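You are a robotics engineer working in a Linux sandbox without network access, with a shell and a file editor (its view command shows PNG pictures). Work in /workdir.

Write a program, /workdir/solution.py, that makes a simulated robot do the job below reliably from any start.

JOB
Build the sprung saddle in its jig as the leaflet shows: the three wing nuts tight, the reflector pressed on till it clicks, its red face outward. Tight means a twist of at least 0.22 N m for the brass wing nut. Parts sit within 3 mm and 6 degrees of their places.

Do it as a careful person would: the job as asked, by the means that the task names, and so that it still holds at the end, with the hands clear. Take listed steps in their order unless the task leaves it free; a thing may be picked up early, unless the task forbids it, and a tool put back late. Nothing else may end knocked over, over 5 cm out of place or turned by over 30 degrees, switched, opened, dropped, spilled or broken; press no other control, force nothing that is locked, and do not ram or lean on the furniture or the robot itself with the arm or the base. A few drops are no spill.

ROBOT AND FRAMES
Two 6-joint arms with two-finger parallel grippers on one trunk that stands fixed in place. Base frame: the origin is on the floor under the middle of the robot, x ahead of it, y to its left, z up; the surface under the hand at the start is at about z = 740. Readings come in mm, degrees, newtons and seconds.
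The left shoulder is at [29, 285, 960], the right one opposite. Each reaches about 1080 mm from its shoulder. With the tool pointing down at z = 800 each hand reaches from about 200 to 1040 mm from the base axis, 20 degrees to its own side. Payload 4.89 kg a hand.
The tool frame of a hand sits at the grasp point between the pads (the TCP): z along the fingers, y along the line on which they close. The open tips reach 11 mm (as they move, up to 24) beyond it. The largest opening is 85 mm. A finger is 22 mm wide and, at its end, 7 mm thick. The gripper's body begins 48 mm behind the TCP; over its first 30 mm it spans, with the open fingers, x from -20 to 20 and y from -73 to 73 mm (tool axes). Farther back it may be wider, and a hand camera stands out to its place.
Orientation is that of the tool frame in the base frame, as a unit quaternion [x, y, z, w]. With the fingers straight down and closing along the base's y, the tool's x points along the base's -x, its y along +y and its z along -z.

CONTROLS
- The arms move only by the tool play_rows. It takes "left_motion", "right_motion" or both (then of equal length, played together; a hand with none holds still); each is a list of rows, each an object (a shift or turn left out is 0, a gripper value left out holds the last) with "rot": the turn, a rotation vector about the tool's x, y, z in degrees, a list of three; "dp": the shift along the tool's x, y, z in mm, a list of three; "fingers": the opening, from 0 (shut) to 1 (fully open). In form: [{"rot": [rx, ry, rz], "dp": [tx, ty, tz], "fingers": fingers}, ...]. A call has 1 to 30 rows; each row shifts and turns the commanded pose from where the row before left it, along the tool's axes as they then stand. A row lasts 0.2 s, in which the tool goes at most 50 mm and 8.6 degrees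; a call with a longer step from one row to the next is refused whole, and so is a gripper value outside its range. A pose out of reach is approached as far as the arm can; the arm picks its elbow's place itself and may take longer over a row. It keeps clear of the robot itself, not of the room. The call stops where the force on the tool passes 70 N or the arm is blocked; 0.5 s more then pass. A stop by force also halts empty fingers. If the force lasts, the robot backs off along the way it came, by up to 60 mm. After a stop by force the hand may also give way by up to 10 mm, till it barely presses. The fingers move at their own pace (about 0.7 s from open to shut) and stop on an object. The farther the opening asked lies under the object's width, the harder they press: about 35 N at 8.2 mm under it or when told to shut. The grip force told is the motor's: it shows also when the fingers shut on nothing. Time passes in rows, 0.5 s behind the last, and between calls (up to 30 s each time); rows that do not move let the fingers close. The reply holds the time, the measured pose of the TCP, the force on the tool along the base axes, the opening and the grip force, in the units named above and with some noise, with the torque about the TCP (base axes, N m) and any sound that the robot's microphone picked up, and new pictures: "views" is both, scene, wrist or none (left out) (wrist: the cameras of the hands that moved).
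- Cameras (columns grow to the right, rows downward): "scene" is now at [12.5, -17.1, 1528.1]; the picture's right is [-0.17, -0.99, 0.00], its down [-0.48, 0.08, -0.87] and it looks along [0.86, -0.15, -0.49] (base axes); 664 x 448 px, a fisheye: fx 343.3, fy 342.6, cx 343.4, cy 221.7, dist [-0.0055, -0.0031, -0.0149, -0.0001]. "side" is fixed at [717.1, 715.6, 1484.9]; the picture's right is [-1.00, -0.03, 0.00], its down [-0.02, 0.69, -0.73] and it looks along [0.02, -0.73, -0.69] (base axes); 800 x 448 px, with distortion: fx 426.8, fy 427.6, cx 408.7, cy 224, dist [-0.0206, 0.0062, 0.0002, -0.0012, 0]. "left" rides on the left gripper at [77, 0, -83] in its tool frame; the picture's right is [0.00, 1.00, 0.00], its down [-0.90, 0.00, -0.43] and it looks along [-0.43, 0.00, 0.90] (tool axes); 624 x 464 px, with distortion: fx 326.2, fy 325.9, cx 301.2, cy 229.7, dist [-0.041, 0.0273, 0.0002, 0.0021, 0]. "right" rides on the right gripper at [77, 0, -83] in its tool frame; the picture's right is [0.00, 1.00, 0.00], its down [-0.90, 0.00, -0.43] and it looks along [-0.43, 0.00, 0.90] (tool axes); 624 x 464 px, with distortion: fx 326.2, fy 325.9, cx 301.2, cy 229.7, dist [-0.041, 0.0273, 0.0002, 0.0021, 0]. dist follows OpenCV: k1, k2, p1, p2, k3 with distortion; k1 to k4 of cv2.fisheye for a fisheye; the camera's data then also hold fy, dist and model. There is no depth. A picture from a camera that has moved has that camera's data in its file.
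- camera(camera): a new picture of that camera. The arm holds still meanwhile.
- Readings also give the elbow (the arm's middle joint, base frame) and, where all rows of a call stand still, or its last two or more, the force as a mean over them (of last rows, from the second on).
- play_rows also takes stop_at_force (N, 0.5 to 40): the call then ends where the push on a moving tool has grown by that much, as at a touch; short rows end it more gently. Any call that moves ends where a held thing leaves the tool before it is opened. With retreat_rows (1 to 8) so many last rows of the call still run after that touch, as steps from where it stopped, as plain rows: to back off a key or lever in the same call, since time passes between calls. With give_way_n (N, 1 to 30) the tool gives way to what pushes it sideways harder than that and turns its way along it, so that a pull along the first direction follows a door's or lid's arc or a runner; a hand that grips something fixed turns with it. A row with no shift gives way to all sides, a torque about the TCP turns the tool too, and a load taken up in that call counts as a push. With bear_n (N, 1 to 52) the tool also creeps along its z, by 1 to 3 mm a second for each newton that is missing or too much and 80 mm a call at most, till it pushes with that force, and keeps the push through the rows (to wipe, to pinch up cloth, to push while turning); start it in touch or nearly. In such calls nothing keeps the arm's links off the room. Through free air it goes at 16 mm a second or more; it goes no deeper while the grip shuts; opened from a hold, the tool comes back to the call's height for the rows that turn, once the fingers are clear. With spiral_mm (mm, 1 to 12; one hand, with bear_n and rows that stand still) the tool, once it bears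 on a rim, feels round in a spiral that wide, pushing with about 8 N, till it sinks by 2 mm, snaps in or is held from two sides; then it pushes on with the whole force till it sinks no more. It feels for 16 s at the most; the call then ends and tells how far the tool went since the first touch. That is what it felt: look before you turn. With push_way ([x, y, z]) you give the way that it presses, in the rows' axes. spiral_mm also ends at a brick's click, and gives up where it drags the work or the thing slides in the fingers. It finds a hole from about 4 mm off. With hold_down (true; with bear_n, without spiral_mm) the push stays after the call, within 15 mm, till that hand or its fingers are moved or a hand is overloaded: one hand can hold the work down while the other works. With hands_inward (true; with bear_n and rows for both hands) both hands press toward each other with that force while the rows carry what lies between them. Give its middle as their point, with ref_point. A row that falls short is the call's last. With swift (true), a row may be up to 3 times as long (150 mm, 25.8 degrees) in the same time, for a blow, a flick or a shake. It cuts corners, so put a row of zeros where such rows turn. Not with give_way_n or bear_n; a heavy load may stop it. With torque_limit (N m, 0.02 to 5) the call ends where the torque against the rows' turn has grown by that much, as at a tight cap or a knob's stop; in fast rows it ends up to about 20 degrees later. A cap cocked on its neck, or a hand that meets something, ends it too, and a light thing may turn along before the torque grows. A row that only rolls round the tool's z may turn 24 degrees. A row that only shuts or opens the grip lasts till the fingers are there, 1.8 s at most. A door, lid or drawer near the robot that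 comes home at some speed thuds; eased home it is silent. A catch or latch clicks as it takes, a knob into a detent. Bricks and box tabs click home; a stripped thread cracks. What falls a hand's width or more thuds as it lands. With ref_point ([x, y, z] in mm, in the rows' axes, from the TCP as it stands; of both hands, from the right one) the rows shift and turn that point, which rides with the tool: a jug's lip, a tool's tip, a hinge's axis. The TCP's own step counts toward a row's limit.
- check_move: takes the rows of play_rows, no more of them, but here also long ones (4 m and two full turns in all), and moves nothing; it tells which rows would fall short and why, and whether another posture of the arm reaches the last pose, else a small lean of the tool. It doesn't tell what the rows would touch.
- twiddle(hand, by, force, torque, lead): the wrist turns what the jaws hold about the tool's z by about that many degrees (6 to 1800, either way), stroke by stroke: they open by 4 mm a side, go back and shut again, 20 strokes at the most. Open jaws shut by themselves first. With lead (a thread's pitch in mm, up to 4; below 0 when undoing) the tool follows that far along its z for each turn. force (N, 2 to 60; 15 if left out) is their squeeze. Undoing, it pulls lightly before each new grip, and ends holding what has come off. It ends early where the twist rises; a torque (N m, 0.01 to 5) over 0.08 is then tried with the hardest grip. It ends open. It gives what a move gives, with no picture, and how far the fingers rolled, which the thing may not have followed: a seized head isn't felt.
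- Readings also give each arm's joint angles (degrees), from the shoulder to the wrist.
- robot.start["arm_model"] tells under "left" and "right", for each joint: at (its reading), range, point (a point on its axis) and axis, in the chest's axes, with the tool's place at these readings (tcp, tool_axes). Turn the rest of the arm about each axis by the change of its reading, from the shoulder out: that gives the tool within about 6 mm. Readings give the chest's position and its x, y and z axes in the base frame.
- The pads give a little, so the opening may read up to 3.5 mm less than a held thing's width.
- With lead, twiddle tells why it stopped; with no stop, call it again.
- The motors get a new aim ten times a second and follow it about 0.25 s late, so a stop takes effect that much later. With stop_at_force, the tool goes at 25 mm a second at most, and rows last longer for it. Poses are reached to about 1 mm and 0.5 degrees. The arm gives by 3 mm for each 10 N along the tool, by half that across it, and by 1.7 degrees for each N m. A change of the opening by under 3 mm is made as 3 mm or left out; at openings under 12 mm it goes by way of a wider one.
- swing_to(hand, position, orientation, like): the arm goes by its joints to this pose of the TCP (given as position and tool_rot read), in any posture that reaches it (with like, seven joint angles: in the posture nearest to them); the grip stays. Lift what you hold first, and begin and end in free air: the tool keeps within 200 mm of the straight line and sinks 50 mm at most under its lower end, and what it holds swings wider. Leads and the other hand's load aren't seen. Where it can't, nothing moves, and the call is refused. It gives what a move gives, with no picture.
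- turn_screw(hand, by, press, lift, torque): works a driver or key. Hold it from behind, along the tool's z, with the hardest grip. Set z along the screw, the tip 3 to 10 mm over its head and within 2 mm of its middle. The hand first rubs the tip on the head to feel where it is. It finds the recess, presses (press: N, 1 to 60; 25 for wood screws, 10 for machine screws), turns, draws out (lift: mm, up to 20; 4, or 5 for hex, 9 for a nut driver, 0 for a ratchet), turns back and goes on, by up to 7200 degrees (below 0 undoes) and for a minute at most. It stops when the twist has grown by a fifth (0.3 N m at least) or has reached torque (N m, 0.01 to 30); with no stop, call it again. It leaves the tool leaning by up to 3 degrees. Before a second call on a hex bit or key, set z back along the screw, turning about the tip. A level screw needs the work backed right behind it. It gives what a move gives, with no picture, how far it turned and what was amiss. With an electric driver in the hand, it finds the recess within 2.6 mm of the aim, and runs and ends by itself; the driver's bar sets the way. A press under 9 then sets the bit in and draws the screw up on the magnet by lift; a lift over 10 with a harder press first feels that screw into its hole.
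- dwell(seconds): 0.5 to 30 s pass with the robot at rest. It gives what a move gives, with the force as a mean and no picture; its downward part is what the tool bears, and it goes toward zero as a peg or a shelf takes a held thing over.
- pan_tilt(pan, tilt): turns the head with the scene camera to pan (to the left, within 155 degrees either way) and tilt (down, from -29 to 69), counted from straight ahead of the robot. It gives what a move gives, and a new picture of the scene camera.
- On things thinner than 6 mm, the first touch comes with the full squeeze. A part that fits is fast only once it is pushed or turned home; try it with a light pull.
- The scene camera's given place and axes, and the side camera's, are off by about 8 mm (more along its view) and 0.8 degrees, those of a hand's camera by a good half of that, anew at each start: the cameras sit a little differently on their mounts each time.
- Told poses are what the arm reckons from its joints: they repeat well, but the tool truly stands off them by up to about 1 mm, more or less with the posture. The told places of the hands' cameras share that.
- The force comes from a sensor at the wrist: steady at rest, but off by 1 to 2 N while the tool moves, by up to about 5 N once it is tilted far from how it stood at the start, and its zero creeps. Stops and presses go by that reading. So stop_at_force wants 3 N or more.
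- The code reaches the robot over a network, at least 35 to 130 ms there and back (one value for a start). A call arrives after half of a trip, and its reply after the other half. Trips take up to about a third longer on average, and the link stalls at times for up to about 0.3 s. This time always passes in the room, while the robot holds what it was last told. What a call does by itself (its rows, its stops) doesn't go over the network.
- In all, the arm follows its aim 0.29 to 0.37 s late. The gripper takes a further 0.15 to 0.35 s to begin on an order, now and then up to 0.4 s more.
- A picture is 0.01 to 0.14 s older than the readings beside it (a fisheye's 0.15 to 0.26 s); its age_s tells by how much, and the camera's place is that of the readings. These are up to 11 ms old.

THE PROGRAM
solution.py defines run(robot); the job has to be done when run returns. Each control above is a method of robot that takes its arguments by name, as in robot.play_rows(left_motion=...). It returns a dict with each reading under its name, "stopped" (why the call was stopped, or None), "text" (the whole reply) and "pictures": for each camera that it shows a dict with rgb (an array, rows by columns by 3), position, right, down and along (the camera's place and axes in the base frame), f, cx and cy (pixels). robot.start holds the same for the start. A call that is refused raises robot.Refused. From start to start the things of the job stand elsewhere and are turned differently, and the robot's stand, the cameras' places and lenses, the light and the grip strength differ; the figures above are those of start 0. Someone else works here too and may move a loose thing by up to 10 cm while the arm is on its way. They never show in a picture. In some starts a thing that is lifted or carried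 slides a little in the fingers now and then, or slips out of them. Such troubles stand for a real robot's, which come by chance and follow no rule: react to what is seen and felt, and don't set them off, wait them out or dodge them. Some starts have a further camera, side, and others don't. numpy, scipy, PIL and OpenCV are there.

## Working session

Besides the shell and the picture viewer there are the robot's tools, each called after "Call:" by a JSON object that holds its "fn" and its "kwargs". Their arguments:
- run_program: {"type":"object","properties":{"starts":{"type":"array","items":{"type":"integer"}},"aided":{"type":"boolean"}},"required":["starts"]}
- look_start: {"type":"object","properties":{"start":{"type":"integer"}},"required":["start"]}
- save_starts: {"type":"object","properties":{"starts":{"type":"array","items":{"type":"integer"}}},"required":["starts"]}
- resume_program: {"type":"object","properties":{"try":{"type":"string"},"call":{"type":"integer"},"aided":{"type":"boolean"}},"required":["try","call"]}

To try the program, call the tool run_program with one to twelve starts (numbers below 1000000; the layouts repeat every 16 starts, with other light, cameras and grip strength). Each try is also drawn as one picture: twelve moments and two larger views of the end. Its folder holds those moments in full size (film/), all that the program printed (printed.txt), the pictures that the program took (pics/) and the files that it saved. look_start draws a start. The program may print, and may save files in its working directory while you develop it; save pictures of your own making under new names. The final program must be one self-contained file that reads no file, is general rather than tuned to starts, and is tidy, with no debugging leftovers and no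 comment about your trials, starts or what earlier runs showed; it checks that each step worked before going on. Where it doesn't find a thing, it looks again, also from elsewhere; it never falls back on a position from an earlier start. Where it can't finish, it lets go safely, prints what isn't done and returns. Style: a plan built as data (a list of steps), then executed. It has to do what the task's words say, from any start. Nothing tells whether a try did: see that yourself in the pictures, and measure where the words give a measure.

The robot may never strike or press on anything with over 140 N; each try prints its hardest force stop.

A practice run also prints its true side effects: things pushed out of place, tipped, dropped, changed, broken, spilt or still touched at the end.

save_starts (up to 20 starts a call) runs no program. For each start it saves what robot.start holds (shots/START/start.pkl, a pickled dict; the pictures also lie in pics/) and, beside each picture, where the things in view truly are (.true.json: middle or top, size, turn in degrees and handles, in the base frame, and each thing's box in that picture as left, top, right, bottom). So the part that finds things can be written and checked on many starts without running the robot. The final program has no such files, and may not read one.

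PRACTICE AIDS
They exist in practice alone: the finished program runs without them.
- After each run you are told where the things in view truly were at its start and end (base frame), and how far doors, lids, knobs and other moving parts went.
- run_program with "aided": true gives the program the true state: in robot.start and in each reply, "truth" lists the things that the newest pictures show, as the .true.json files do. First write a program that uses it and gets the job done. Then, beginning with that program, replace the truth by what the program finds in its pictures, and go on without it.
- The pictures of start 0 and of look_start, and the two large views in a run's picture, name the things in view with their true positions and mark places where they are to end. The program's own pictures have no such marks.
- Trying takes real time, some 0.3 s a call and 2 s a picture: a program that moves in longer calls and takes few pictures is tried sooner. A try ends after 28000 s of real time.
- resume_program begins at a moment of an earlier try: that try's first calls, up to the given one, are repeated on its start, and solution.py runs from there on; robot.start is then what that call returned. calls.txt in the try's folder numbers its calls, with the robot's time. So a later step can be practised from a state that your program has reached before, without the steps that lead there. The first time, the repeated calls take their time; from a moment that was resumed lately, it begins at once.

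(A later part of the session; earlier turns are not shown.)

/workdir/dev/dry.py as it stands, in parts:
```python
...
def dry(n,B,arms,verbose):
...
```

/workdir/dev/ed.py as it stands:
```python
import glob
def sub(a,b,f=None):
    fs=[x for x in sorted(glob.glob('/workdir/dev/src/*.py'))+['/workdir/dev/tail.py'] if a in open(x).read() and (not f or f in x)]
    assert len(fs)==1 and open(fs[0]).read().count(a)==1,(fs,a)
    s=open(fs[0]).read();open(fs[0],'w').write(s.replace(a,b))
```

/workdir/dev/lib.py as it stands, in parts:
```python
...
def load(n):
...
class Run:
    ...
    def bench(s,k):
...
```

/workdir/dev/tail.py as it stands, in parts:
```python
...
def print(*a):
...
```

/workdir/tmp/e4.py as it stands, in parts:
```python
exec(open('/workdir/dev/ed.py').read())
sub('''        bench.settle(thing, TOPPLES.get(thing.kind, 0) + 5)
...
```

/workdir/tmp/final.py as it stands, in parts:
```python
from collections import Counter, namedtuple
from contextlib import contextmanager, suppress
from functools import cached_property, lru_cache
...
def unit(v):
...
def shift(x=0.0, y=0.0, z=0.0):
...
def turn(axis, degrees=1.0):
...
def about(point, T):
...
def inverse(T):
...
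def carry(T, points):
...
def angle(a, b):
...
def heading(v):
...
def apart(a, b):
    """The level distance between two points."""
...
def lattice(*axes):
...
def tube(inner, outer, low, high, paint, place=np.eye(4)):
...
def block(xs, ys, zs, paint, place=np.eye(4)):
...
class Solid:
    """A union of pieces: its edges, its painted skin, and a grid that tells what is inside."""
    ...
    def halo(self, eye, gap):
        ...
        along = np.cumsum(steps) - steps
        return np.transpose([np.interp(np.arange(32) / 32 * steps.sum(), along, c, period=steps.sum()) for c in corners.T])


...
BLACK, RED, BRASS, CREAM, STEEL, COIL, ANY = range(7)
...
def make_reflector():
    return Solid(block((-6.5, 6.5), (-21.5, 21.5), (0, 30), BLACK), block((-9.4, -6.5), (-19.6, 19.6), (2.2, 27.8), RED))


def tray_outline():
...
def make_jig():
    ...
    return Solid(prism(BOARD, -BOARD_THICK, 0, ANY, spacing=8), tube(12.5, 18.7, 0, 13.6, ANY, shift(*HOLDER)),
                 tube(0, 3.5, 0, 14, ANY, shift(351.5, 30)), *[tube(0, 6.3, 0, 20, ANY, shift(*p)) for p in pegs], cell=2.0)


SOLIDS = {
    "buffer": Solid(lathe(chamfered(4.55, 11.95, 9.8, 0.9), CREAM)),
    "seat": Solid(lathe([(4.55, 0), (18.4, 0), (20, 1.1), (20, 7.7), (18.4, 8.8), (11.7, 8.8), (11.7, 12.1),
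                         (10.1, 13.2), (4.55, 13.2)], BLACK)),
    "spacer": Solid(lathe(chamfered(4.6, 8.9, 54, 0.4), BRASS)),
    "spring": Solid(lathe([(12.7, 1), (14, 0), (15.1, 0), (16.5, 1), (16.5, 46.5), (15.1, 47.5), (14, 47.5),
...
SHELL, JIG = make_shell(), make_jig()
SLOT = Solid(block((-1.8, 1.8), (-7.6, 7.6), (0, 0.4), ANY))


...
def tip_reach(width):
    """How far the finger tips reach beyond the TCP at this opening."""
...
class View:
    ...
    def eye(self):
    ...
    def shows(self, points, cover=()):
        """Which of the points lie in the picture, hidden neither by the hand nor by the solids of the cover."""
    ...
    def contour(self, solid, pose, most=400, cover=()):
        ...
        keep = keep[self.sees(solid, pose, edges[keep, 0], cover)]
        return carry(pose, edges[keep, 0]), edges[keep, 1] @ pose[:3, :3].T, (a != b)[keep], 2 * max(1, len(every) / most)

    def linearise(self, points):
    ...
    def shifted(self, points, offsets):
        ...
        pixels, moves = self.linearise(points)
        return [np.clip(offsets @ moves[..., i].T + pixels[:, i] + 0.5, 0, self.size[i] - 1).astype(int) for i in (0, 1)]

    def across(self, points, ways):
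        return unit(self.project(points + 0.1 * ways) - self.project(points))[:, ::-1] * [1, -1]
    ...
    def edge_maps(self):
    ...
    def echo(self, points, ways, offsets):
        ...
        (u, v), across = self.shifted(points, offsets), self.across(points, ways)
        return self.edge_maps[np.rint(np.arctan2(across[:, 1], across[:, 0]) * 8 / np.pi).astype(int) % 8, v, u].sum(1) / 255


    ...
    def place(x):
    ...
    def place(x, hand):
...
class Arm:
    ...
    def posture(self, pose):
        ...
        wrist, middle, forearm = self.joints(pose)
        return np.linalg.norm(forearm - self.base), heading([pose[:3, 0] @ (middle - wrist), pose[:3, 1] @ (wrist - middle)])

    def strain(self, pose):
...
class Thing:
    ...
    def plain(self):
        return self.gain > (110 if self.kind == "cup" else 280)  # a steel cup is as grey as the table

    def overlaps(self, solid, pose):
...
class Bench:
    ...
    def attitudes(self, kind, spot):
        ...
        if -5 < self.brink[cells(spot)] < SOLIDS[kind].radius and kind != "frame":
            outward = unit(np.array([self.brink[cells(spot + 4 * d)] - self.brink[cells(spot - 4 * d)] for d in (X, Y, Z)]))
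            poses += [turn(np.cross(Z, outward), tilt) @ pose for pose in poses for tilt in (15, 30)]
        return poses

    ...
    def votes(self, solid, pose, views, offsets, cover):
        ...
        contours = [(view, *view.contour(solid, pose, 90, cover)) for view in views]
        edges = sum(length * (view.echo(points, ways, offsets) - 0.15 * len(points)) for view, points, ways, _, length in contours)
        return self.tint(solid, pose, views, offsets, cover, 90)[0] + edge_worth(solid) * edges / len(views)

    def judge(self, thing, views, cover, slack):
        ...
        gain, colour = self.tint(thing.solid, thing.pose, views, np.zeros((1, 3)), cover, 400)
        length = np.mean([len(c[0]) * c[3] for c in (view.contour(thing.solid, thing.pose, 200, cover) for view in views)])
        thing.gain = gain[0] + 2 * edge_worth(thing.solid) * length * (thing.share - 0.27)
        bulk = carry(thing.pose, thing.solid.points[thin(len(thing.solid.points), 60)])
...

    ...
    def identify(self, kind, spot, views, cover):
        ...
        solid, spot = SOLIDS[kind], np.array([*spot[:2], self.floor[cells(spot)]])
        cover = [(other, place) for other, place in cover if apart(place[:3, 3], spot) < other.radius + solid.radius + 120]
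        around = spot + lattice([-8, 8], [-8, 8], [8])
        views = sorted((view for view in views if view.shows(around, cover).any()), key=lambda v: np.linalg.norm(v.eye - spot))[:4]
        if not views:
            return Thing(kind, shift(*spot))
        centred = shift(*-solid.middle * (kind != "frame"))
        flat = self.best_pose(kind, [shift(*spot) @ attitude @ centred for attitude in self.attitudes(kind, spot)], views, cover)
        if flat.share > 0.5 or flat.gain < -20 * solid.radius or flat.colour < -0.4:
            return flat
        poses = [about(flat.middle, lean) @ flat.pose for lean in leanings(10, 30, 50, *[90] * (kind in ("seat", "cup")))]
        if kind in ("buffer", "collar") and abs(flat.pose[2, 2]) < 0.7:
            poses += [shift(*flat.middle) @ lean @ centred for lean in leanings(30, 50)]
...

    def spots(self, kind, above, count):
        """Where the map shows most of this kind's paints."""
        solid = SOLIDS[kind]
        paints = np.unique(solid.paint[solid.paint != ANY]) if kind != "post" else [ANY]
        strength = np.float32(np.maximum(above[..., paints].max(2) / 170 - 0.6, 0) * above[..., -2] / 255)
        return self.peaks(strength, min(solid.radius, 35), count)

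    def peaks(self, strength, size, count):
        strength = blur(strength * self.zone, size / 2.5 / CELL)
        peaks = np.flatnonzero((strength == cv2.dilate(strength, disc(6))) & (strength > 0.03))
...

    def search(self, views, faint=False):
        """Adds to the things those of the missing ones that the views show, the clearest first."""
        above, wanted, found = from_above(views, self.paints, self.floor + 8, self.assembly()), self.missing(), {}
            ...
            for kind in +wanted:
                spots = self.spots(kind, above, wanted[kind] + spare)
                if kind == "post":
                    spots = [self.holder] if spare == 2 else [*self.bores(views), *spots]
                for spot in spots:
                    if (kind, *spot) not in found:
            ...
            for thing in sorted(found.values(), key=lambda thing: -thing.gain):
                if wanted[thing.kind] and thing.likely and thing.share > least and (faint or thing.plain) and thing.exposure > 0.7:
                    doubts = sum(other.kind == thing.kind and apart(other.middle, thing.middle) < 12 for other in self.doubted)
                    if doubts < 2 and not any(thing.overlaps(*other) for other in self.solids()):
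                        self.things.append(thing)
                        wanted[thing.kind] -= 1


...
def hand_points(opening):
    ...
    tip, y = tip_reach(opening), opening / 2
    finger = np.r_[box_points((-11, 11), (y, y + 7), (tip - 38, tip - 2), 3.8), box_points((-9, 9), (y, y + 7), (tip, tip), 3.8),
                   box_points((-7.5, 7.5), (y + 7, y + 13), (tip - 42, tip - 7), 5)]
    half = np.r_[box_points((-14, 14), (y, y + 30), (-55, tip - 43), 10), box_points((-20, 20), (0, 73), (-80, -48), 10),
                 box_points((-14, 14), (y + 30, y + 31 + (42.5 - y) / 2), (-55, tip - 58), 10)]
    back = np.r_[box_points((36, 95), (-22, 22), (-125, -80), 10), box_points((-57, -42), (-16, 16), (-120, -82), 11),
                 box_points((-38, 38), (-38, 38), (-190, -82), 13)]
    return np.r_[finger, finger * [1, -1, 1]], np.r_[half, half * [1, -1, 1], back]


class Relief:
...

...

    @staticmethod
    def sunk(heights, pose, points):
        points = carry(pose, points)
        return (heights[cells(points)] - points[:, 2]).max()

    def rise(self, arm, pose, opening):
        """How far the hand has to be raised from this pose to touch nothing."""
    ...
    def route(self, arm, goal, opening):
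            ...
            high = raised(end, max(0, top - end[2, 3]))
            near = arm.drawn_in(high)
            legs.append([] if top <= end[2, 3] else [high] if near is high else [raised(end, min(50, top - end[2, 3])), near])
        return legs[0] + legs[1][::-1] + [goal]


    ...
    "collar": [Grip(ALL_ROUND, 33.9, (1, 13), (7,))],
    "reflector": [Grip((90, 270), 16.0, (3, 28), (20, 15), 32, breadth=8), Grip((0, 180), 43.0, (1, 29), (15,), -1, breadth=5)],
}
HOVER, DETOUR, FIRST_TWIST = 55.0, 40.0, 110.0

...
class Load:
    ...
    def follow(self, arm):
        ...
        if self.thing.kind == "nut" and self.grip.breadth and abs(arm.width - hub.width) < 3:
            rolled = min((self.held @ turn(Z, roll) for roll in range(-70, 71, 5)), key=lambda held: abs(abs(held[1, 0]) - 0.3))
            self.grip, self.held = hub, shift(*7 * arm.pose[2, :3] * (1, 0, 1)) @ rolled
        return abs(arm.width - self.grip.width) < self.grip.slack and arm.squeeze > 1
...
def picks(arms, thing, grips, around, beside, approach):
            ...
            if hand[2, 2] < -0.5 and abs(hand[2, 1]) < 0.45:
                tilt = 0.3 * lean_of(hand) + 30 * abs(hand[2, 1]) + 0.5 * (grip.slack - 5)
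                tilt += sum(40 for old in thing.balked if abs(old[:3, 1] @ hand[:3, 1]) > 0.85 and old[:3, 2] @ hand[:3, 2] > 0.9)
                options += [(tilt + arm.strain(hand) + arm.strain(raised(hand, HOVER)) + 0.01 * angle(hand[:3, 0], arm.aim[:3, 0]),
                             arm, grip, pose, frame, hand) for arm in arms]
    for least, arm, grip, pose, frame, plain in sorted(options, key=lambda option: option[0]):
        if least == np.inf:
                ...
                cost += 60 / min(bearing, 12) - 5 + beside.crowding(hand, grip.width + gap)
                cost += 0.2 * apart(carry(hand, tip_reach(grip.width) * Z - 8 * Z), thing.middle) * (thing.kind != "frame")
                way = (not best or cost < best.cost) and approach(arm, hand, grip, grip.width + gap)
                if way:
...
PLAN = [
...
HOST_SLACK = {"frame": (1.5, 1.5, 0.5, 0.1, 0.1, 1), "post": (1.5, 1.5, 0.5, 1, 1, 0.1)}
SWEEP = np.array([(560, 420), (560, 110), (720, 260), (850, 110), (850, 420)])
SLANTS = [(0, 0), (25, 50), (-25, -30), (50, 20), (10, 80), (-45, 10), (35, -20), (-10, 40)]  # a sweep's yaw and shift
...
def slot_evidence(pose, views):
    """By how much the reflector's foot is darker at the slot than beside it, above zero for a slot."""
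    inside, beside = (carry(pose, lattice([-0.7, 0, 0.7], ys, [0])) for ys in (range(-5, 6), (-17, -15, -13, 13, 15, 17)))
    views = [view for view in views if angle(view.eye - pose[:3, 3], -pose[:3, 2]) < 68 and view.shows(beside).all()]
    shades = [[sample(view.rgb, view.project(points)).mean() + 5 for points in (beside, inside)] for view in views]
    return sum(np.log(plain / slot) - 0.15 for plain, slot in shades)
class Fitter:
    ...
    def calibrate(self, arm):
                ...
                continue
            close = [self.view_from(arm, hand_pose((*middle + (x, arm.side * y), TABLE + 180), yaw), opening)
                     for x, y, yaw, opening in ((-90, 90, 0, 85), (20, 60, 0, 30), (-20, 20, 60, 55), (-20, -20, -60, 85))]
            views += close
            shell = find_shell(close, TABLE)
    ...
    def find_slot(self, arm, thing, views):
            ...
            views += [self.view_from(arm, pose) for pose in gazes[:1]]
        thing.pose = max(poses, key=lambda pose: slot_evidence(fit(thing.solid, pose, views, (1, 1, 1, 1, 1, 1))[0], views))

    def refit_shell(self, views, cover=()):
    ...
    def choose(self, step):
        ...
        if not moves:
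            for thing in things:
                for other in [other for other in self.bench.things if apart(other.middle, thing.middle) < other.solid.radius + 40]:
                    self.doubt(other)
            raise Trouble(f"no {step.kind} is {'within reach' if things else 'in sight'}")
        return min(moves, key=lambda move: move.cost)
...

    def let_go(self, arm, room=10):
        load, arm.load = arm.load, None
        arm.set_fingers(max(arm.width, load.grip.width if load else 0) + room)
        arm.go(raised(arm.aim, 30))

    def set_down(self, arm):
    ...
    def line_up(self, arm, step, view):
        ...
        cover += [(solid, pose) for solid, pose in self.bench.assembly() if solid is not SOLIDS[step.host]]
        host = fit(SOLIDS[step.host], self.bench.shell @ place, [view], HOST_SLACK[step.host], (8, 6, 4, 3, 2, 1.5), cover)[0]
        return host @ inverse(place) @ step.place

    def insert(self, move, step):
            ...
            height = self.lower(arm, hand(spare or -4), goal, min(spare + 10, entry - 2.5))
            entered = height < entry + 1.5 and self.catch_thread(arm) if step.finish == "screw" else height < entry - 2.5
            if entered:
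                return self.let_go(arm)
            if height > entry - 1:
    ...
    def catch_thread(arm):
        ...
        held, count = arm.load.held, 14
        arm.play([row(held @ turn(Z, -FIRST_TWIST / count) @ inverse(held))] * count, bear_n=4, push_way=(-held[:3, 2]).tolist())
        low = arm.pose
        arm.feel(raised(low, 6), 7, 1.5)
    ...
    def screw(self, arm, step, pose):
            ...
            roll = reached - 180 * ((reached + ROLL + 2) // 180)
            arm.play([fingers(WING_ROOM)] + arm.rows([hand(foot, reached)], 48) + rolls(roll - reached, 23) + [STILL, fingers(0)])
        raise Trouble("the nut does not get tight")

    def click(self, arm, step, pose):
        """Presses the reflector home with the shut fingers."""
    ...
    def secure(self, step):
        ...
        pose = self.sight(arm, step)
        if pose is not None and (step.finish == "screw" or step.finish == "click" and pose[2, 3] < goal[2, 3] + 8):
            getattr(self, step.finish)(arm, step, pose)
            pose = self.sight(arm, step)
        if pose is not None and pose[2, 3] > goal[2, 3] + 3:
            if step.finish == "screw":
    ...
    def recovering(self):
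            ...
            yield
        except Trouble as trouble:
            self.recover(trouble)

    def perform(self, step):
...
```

View /workdir/start0/pics/000_scene.png

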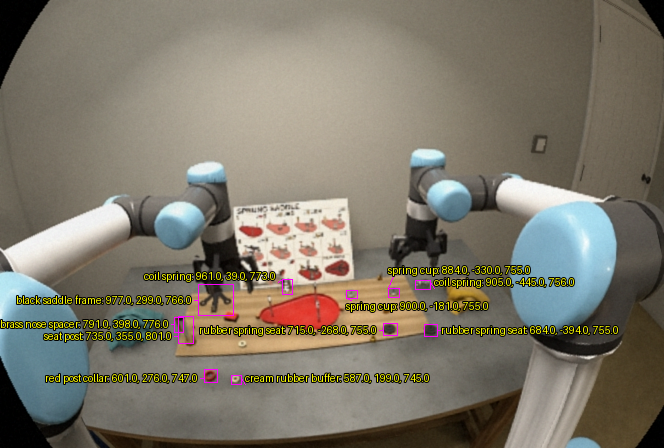

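```bash
cd /workdir; cp -r dev/src tmp/src_029; cat > tmp/e30.py <<'E'
exec(open('/workdir/dev/ed.py').read())
sub('''from collections import Counter, namedtuple
''','''"""Builds the sprung saddle in its jig, in the leaflet's order.

The parts, the jig and the fingers are modelled as solids, which are found in the hand cameras' pictures by their
colours and edges. PLAN lists the steps. For each one a part is looked at closely, gripped, lined up with its place
by sight, lowered by touch and made fast; the step counts as done only when the part is seen to be home.
"""
from collections import Counter, namedtuple
''')
sub('''        return np.transpose([np.interp(np.arange(32) / 32 * steps.sum(), along, c, period=steps.sum()) for c in corners.T])
''','''        evenly = np.arange(32) / 32 * steps.sum()
        return np.transpose([np.interp(evenly, along, c, period=steps.sum()) for c in corners.T])
''')
sub('''    return Solid(block((-6.5, 6.5), (-21.5, 21.5), (0, 30), BLACK), block((-9.4, -6.5), (-19.6, 19.6), (2.2, 27.8), RED))
''','''    return Solid(block((-6.5, 6.5), (-21.5, 21.5), (0, 30), BLACK),
                 block((-9.4, -6.5), (-19.6, 19.6), (2.2, 27.8), RED))
''')
sub('''                 tube(0, 3.5, 0, 14, ANY, shift(351.5, 30)), *[tube(0, 6.3, 0, 20, ANY, shift(*p)) for p in pegs], cell=2.0)
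''','''                 tube(0, 3.5, 0, 14, ANY, shift(351.5, 30)), *[tube(0, 6.3, 0, 20, ANY, shift(*p)) for p in pegs],
                 cell=2.0)
''')
sub('''SLOT = Solid(block((-1.8, 1.8), (-7.6, 7.6), (0, 0.4), ANY))
''','')
sub('''        return carry(pose, edges[keep, 0]), edges[keep, 1] @ pose[:3, :3].T, (a != b)[keep], 2 * max(1, len(every) / most)
''','''        length = 2 * max(1, len(every) / most)
        return carry(pose, edges[keep, 0]), edges[keep, 1] @ pose[:3, :3].T, (a != b)[keep], length
''')
sub('''        return [np.clip(offsets @ moves[..., i].T + pixels[:, i] + 0.5, 0, self.size[i] - 1).astype(int) for i in (0, 1)]
''','''        return [np.clip(offsets @ moves[..., i].T + pixels[:, i] + 0.5, 0, self.size[i] - 1).astype(int)
                for i in (0, 1)]
''')
sub('''        return self.edge_maps[np.rint(np.arctan2(across[:, 1], across[:, 0]) * 8 / np.pi).astype(int) % 8, v, u].sum(1) / 255
''','''        directions = np.rint(np.arctan2(across[:, 1], across[:, 0]) * 8 / np.pi).astype(int) % 8
        return self.edge_maps[directions, v, u].sum(1) / 255
''')
sub('''        return np.linalg.norm(forearm - self.base), heading([pose[:3, 0] @ (middle - wrist), pose[:3, 1] @ (wrist - middle)])
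''','''        roll = heading([pose[:3, 0] @ (middle - wrist), pose[:3, 1] @ (wrist - middle)])
        return np.linalg.norm(forearm - self.base), roll
''')
sub('''            outward = unit(np.array([self.brink[cells(spot + 4 * d)] - self.brink[cells(spot - 4 * d)] for d in (X, Y, Z)]))
''','''            outward = unit(self.brink[cells(spot + 4 * np.eye(3))] - self.brink[cells(spot - 4 * np.eye(3))])
''')
sub('''        edges = sum(length * (view.echo(points, ways, offsets) - 0.15 * len(points)) for view, points, ways, _, length in contours)
''','''        edges = sum(length * (view.echo(points, ways, offsets) - 0.15 * len(points))
                    for view, points, ways, _, length in contours)
''')
sub('''        length = np.mean([len(c[0]) * c[3] for c in (view.contour(thing.solid, thing.pose, 200, cover) for view in views)])
''','''        contours = [view.contour(thing.solid, thing.pose, 200, cover) for view in views]
        length = np.mean([len(points) * each for points, _, _, each in contours])
''')
sub('''        cover = [(other, place) for other, place in cover if apart(place[:3, 3], spot) < other.radius + solid.radius + 120]
''','''        cover = [(other, at) for other, at in cover if apart(at[:3, 3], spot) < other.radius + solid.radius + 120]
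''')
sub('''        views = sorted((view for view in views if view.shows(around, cover).any()), key=lambda v: np.linalg.norm(v.eye - spot))[:4]
''','''        views = [view for view in views if view.shows(around, cover).any()]
        views = sorted(views, key=lambda view: np.linalg.norm(view.eye - spot))[:4]
''')
sub('''        flat = self.best_pose(kind, [shift(*spot) @ attitude @ centred for attitude in self.attitudes(kind, spot)], views, cover)
''','''        poses = [shift(*spot) @ attitude @ centred for attitude in self.attitudes(kind, spot)]
        flat = self.best_pose(kind, poses, views, cover)
''')
sub('''        poses = [about(flat.middle, lean) @ flat.pose for lean in leanings(10, 30, 50, *[90] * (kind in ("seat", "cup")))]
''','''        tilts = (10, 30, 50, 90) if kind in ("seat", "cup") else (10, 30, 50)
        poses = [about(flat.middle, lean) @ flat.pose for lean in leanings(*tilts)]
''')
sub('''        return self.gain > (110 if self.kind == "cup" else 280)  # a steel cup is as grey as the table
''','''        return self.gain > {"cup": 110, "spring": 200}.get(self.kind, 280)  # steel is as grey as the table
''')
sub('''    def spots(self, kind, above, count):
        """Where the map shows most of this kind's paints."""
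        solid = SOLIDS[kind]
        paints = np.unique(solid.paint[solid.paint != ANY]) if kind != "post" else [ANY]
        strength''','''    def spots(self, solid, paints, above, count):
        """Where the map shows patches of these paints that are about as large as the solid."""
        strength''')
sub('''                spots = self.spots(kind, above, wanted[kind] + spare)
                if kind == "post":
                    spots = [self.holder] if spare == 2 else [*self.bores(views), *spots]
''','''                solid = SOLIDS[kind]
                spots = self.spots(solid, list(set(solid.paint) - {ANY}) or [ANY], above, wanted[kind] + spare)
                if kind == "post":
                    spots = [self.holder] if spare == 2 else [*self.bores(views), *spots]
                elif faint and spare == 8:
                    spots = [*spots, *self.spots(solid, [ANY], above, 6)]
''')
sub('''                if wanted[thing.kind] and thing.likely and thing.share > least and (faint or thing.plain) and thing.exposure > 0.7:
                    doubts = sum(other.kind == thing.kind and apart(other.middle, thing.middle) < 12 for other in self.doubted)
                    if doubts < 2 and not any(thing.overlaps(*other) for other in self.solids()):
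                        self.things.append(thing)
                        wanted[thing.kind] -= 1
''','''                shown = thing.likely and thing.share > least and (faint or thing.plain) and thing.exposure > 0.7
                if wanted[thing.kind] and shown and self.admits(thing):
                    self.things.append(thing)
                    wanted[thing.kind] -= 1
''')
sub('''    def search(self, views, faint=False):
''','''    def admits(self, thing):
        """Whether there is room for a thing, and it has not twice been sought there in vain."""
        doubts = sum(other.kind == thing.kind and apart(other.middle, thing.middle) < 12 for other in self.doubted)
        return doubts < 2 and not any(thing.overlaps(*other) for other in self.solids())

    def search(self, views, faint=False):
''')
sub('''    finger = np.r_[box_points((-11, 11), (y, y + 7), (tip - 38, tip - 2), 3.8), box_points((-9, 9), (y, y + 7), (tip, tip), 3.8),
''','''    finger = np.r_[box_points((-11, 11), (y, y + 7), (tip - 38, tip - 2), 3.8),
                   box_points((-9, 9), (y, y + 7), (tip, tip), 3.8),
''')
sub('''    half = np.r_[box_points((-14, 14), (y, y + 30), (-55, tip - 43), 10), box_points((-20, 20), (0, 73), (-80, -48), 10),
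''','''    half = np.r_[box_points((-14, 14), (y, y + 30), (-55, tip - 43), 10),
                 box_points((-20, 20), (0, 73), (-80, -48), 10),
''')
sub('''    back = np.r_[box_points((36, 95), (-22, 22), (-125, -80), 10), box_points((-57, -42), (-16, 16), (-120, -82), 11),
''','''    back = np.r_[box_points((36, 95), (-22, 22), (-125, -80), 10),
                 box_points((-57, -42), (-16, 16), (-120, -82), 11),
''')
sub('''            near = arm.drawn_in(high)
            legs.append([] if top <= end[2, 3] else [high] if near is high else [raised(end, min(50, top - end[2, 3])), near])
''','''            near = arm.drawn_in(high)
            leg = [high] if near is high else [raised(end, min(50, top - end[2, 3])), near]
            legs.append(leg if top > end[2, 3] else [])
''')
sub('''    "reflector": [Grip((90, 270), 16.0, (3, 28), (20, 15), 32, breadth=8), Grip((0, 180), 43.0, (1, 29), (15,), -1, breadth=5)],
''','''    "reflector": [Grip((90, 270), 16.0, (3, 28), (20, 15), 32, breadth=8),
                  Grip((0, 180), 43.0, (1, 29), (15,), -1, breadth=5)],
''')
sub('''            rolled = min((self.held @ turn(Z, roll) for roll in range(-70, 71, 5)), key=lambda held: abs(abs(held[1, 0]) - 0.3))
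''','''            turned = [self.held @ turn(Z, roll) for roll in range(-70, 71, 5)]
            rolled = min(turned, key=lambda held: abs(abs(held[1, 0]) - 0.3))
''')
sub('''                tilt = 0.3 * lean_of(hand) + 30 * abs(hand[2, 1]) + 0.5 * (grip.slack - 5)
                tilt += sum(40 for old in thing.balked if abs(old[:3, 1] @ hand[:3, 1]) > 0.85 and old[:3, 2] @ hand[:3, 2] > 0.9)
                options += [(tilt + arm.strain(hand) + arm.strain(raised(hand, HOVER)) + 0.01 * angle(hand[:3, 0], arm.aim[:3, 0]),
                             arm, grip, pose, frame, hand) for arm in arms]
''','''                balks = sum(abs((old.T @ hand)[1, 1]) > 0.85 and (old.T @ hand)[2, 2] > 0.9 for old in thing.balked)
                cost = 0.3 * lean_of(hand) + 30 * abs(hand[2, 1]) + 0.5 * (grip.slack - 5) + 40 * balks
                for arm in arms:
                    effort = arm.strain(hand) + arm.strain(raised(hand, HOVER)) + angle(hand[:3, 0], arm.aim[:3, 0]) / 100
                    options.append((cost + effort, arm, grip, pose, frame, hand))
'''.replace("""                    effort = arm.strain(hand) + arm.strain(raised(hand, HOVER)) + angle(hand[:3, 0], arm.aim[:3, 0]) / 100
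                    options.append((cost + effort, arm, grip, pose, frame, hand))
""","""                    strain = arm.strain(hand) + arm.strain(raised(hand, HOVER))
                    swing = 0.01 * angle(hand[:3, 0], arm.aim[:3, 0])
                    options.append((cost + strain + swing, arm, grip, pose, frame, hand))
"""))
sub('''                cost += 0.2 * apart(carry(hand, tip_reach(grip.width) * Z - 8 * Z), thing.middle) * (thing.kind != "frame")
''','''                if thing.kind != "frame":
                    cost += 0.2 * apart(carry(hand, (tip_reach(grip.width) - 8) * Z), thing.middle)
''')
sub('''    inside, beside = (carry(pose, lattice([-0.7, 0, 0.7], ys, [0])) for ys in (range(-5, 6), (-17, -15, -13, 13, 15, 17)))
''','''    inside, beside = (carry(pose, lattice([-0.7, 0, 0.7], ys, [0]))
                      for ys in (range(-5, 6), (-17, -15, -13, 13, 15, 17)))
''')
sub('''            close = [self.view_from(arm, hand_pose((*middle + (x, arm.side * y), TABLE + 180), yaw), opening)
                     for x, y, yaw, opening in ((-90, 90, 0, 85), (20, 60, 0, 30), (-20, 20, 60, 55), (-20, -20, -60, 85))]
''','''            close = [self.view_from(arm, hand_pose((*middle + (dx, arm.side * dy), TABLE + 180), yaw), opening)
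                     for dx, dy, yaw, opening in SHELL_LOOKS]
''')
sub('''SWEEP = np''','''SHELL_LOOKS = [(-90, 90, 0, 85), (20, 60, 0, 30), (-20, 20, 60, 55), (-20, -20, -60, 85)]  # shift, yaw and opening
SWEEP = np''')
sub('''        thing.pose = max(poses, key=lambda pose: slot_evidence(fit(thing.solid, pose, views, (1, 1, 1, 1, 1, 1))[0], views))
''','''        thing.pose = max(poses, key=lambda pose: slot_evidence(fit(thing.solid, pose, views, (1,) * 6)[0], views))
''')
sub('''            for thing in things:
                for other in [other for other in self.bench.things if apart(other.middle, thing.middle) < other.solid.radius + 40]:
                    self.doubt(other)
''','''            for other in list(self.bench.things):
                if any(apart(other.middle, thing.middle) < other.solid.radius + 40 for thing in things):
                    self.doubt(other)
''')
sub('''        host = fit(SOLIDS[step.host], self.bench.shell @ place, [view], HOST_SLACK[step.host], (8, 6, 4, 3, 2, 1.5), cover)[0]
''','''        slack, reaches = HOST_SLACK[step.host], (8, 6, 4, 3, 2, 1.5)
        host = fit(SOLIDS[step.host], self.bench.shell @ place, [view], slack, reaches, cover)[0]
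''')
sub('''            entered = height < entry + 1.5 and self.catch_thread(arm) if step.finish == "screw" else height < entry - 2.5
            if entered:
''','''            if (height < entry + 1.5 and self.catch_thread(arm)) if step.finish == "screw" else height < entry - 2.5:
''')
sub('''        arm.play([row(held @ turn(Z, -FIRST_TWIST / count) @ inverse(held))] * count, bear_n=4, push_way=(-held[:3, 2]).tolist())
''','''        twist = row(held @ turn(Z, -FIRST_TWIST / count) @ inverse(held))
        arm.play([twist] * count, bear_n=4, push_way=(-held[:3, 2]).tolist())
''')
sub('''            arm.play([fingers(WING_ROOM)] + arm.rows([hand(foot, reached)], 48) + rolls(roll - reached, 23) + [STILL, fingers(0)])
''','''            back = arm.rows([hand(foot, reached)], 48) + rolls(roll - reached, 23)
            arm.play([fingers(WING_ROOM), *back, STILL, fingers(0)])
''')
sub('''    def let_go(self, arm, room=10):
        load, arm.load = arm.load, None
        arm.set_fingers(max(arm.width, load.grip.width if load else 0) + room)
        arm.go(raised(arm.aim, 30))
''','''    @staticmethod
    def let_go(arm, room=10):
        load, arm.load = arm.load, None
        arm.set_fingers(max(arm.width, load.grip.width if load else 0) + room)
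        arm.go(raised(arm.aim, 30))
''')
sub('''    def click(self, arm, step, pose):''','''    def click(self, arm, pose):''')
sub('''        if pose is not None and (step.finish == "screw" or step.finish == "click" and pose[2, 3] < goal[2, 3] + 8):
            getattr(self, step.finish)(arm, step, pose)
            pose = self.sight(arm, step)
''','''        if pose is not None and step.finish == "screw":
            self.screw(arm, step, pose)
            pose = self.sight(arm, step)
        elif pose is not None and step.finish == "click" and pose[2, 3] < goal[2, 3] + 8:
            self.click(arm, pose)
            pose = self.sight(arm, step)
''')
sub('''    except Trouble as trouble:
        print(f"Stopped ({trouble}). Not done:", "; ".join(step.name for step in to_do))
''','''    except Exception as trouble:  # whatever it is, nothing may stay in the hand
        if fitter.busy.load:
            fitter.recover(trouble)
        print(f"Stopped ({trouble}). Not done:", "; ".join(step.name for step in to_do))
''')
E
python tmp/e30.py; awk 'length>120 {print FILENAME": "FNR": "length}' dev/src/*.py; cat dev/src/*.py > tmp/final.py; python dev/unused.py tmp/final.py; cat dev/dry.py dev/det.py
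```

```text
unused ['_', '__init__', 'run']
undefined ['refusal']
import os;os.environ['OPENBLAS_NUM_THREADS']='1'
exec(open('/workdir/dev/lib.py').read());cv2.setNumThreads(1)
BS=pickle.load(open('/workdir/dev/benches.pkl','rb'))
class _R: pass
def setup(n):
    r=_R();r.start=pickle.load(open(f'/workdir/shots/{n}/start.pkl','rb'));arms=[Arm(r,k) for k in('left','right')]
    B,T=BS[n];B.things=[Thing(*t) for t in T];B.built=[];return B,arms
def carry_out(arms,B,t,step,verbose,lim=(40,75)):
    for k in range(4):
        t1=time.time();m=plan_move(arms,B,t,step)
        if not m.pick: print('  NO PLAN',step.name,t.middle.round(),'tilt',round(angle(t.pose[:3,2],Z)),t.pose[:3,2]);return 0
        pick,ld,direct=m.pick,m.load,bool(m.put);rel=Relief(B,t)
        put=m.put or setting(pick.arm,ld,B,rel,free_spot(B,rel,t.solid))
        if verbose or m.cost>lim[not direct]: print(f"  {step.name:30s} {t.middle.round()} tilt {angle(t.pose[:3,2],Z):3.0f} {pick.arm.name:5s} pick {pick.cost:3.0f} w {pick.grip.width} lean {lean_of(pick.hand):2.0f} yaw {hand_yaw(pick.hand):4.0f} gap {pick.opening-pick.grip.width:.0f} | {'put' if direct else 'SET'} {put.cost:3.0f} lean {lean_of(put.hand):2.0f} yaw {hand_yaw(put.hand):4.0f} spare {put.spare:.0f} tilt {angle((put.hand@ld.held)[:3,2],Z):.0f} {time.time()-t1:.1f}s")
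        if direct: return k+1
        t.pose=put.hand@ld.held;t.moves+=1;B.drop(t)
    print('  ENDLESS',step.name);return 0
def dry(n,B,arms,verbose):
    print('==',n);t0=time.time();moves=0
    for step in PLAN:
        t=min((t for t in B.things if t.kind==step.kind),key=lambda t:apart(t.middle,(B.shell@step.place)[:3,3]))
        moves+=carry_out(arms,B,t,step,verbose)
        B.things.remove(t);B.built.append((step.kind,step.place))
    print('  moves',moves,'time %.0f'%(time.time()-t0),flush=True)
if __name__=='__main__' and len(sys.argv)>1:
  for n in map(int,sys.argv[1:]): dry(n,*setup(n),len(sys.argv)==2)
# det.py prefixes: repeats the searches of logged runs with the present code
import os;os.environ['OPENBLAS_NUM_THREADS']='1'
exec(open('/workdir/dev/lib.py').read());cv2.setNumThreads(1)
np.set_printoptions(precision=1,suppress=True,linewidth=200)
def d(t): return f"{t.kind} {t.middle.round()} tilt {angle(t.pose[:3,2],Z):.0f} s {t.share:.2f} g {t.gain:.0f} e {t.exposure:.1f}"
def cmp(new,old):
    old=[Thing(*o[:2]) for o in old]
    for t in new:
        m=[o for o in old if o.kind==t.kind and apart(o.middle,t.middle)<6]
        if m: old.remove(m[0])
        if not m or t.exposure<1.3: print('    NEW' if not m else '    thin',d(t))
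    for o in old: print('    GONE',o.kind,o.middle.round())
for dd in sorted(x for p in sys.argv[2:] for x in glob.glob(f'/workdir/runs/{p}*')):
    R=Run(dd.split('/')[-1]);V=R.views;n=next(k for k,l in enumerate(V) if l['things'] is not None);t0=time.time()
    print('==',dd.split('/')[-1],flush=True)
    if 's' in sys.argv[1]:
        views=[R[k] for k in range(n)];B=Bench(V[n]['shell'],views);B.search(views);print('  survey %.0fs'%(time.time()-t0),dict(B.missing()));cmp(B.things,R.L['snaps'][0]['things'])
    tags=[l['tag'].replace('take_stock','look_round') for l in V]+['-'];k=n;seen=set()
    while k<len(V) and 't' in sys.argv[1]:
        if tags[k] not in('look_round','sweep'): k+=1;continue
        e=k
        while tags[e] in('look_round','sweep'): e+=1
        B=R.bench(k);a=len(B.things);w=B.missing();t0=time.time();views=[];j=k;key=(len(B.built),str(w))
        if key not in seen:
            seen.add(key)
            while j<e and B.missing() and j-k<17:
                m=next(i for i in range(1,99) if tags[j+i]!=tags[j]);m=5 if tags[j]=='sweep' else 4 if m==4 else 3
                views+=[R[i] for i in range(j,min(e,j+m))];j+=m;B.search(views)
            out=[]
            for t in B.things[a:]:
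                T=[l['truth'] for l in V[k:e] if l['truth']];T=[x for y in T for x in (y.get('things',y) if isinstance(y,dict) else y)]
                c=[np.linalg.norm(t.middle-x['centre']) for x in T if t.kind in x['name'] and 'centre' in x]
                out.append(d(t)+(' OK' if c and min(c)<7 else ' ???'))
            print('  ',k,dict(w),f'views {j-k}/{e-k} %.0fs'%(time.time()-t0),out or 'NOTHING',flush=True)
        k=e
```

```bash
cd /workdir; (python dev/dry.py 0 5 9 2>&1 | tail -12) & (python dev/det.py st 029_start58 029_start60 2>&1 | tail -20); wait
cat > tmp/v7.py <<'E'
exec(open('/workdir/dev/dry.py').read().split("if __name__")[0])
np.set_printoptions(precision=1,suppress=True,linewidth=200)
def d(t): return f"{t.kind} {t.middle.round()} tilt {angle(t.pose[:3,2],Z):.0f} {t.pose[:3,2]} s {t.share:.2f} g {t.gain:.0f} c {t.colour:.2f} e {t.exposure:.1f}"
R=Run('028_start58');B=R.bench(84);print(B.missing())
t0=time.time();B.search([R[j] for j in (84,85,86)],faint=True);print(B.missing(),d(B.things[-1]),time.time()-t0)
E
python tmp/v7.py
```

```text
== 0
  reflector on the tab           [835. 229. 757.] tilt  87 left  pick   2 w 43.0 lean  3 yaw  -18 gap 18 | SET  87 lean  0 yaw  -30 spare 0 tilt 90 0.3s
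  reflector on the tab           [581.   3. 748.] tilt  90 right pick  18 w 43.0 lean 50 yaw  -30 gap 18 | SET  12 lean 40 yaw   30 spare 0 tilt 0 0.9s
  moves 21 time 20
== 5
  nut on the rear right stud     [ 778. -421.  749.] tilt  89 right pick  12 w 37.0 lean  2 yaw   76 gap 18 | SET  28 lean 60 yaw   90 spare 0 tilt 30 1.0s
  moves 20 time 19
== 9
  nut on the rear right stud     [ 970. -412.  753.] tilt  33 right pick  39 w 18.8 lean 42 yaw -114 gap 18 | SET   3 lean 10 yaw   30 spare 0 tilt 0 0.2s
  moves 20 time 19
== 029_start58
  survey 45s {}
    NEW spring [ 844. -352.  755.] tilt 89 s 0.25 g 220 e 3.4
   20 {'spring': 1} views 9/24 10s ['spring [ 845. -350.  755.] tilt 88 s 0.27 g 215 e 4.0 OK']
   88 {'buffer': 1} views 3/3 1s ['buffer [756. 287. 754.] tilt 1 s 0.71 g 879 e 3.0 OK']
== 029_start60
  survey 40s {}
Counter({'cup': 1})
Counter() cup [580.  50. 759.] tilt 89 [-0.9  0.5  0. ] s 0.58 g 776 c -0.23 e 3.0 9.663355827331543
```

```bash
cd /workdir; cat dev/src/*.py > solution.py; python -c "import solution" && cp solution.py tmp/final_030.py; wc solution.py
```

```text
 1807 11927 94282 solution.py
```

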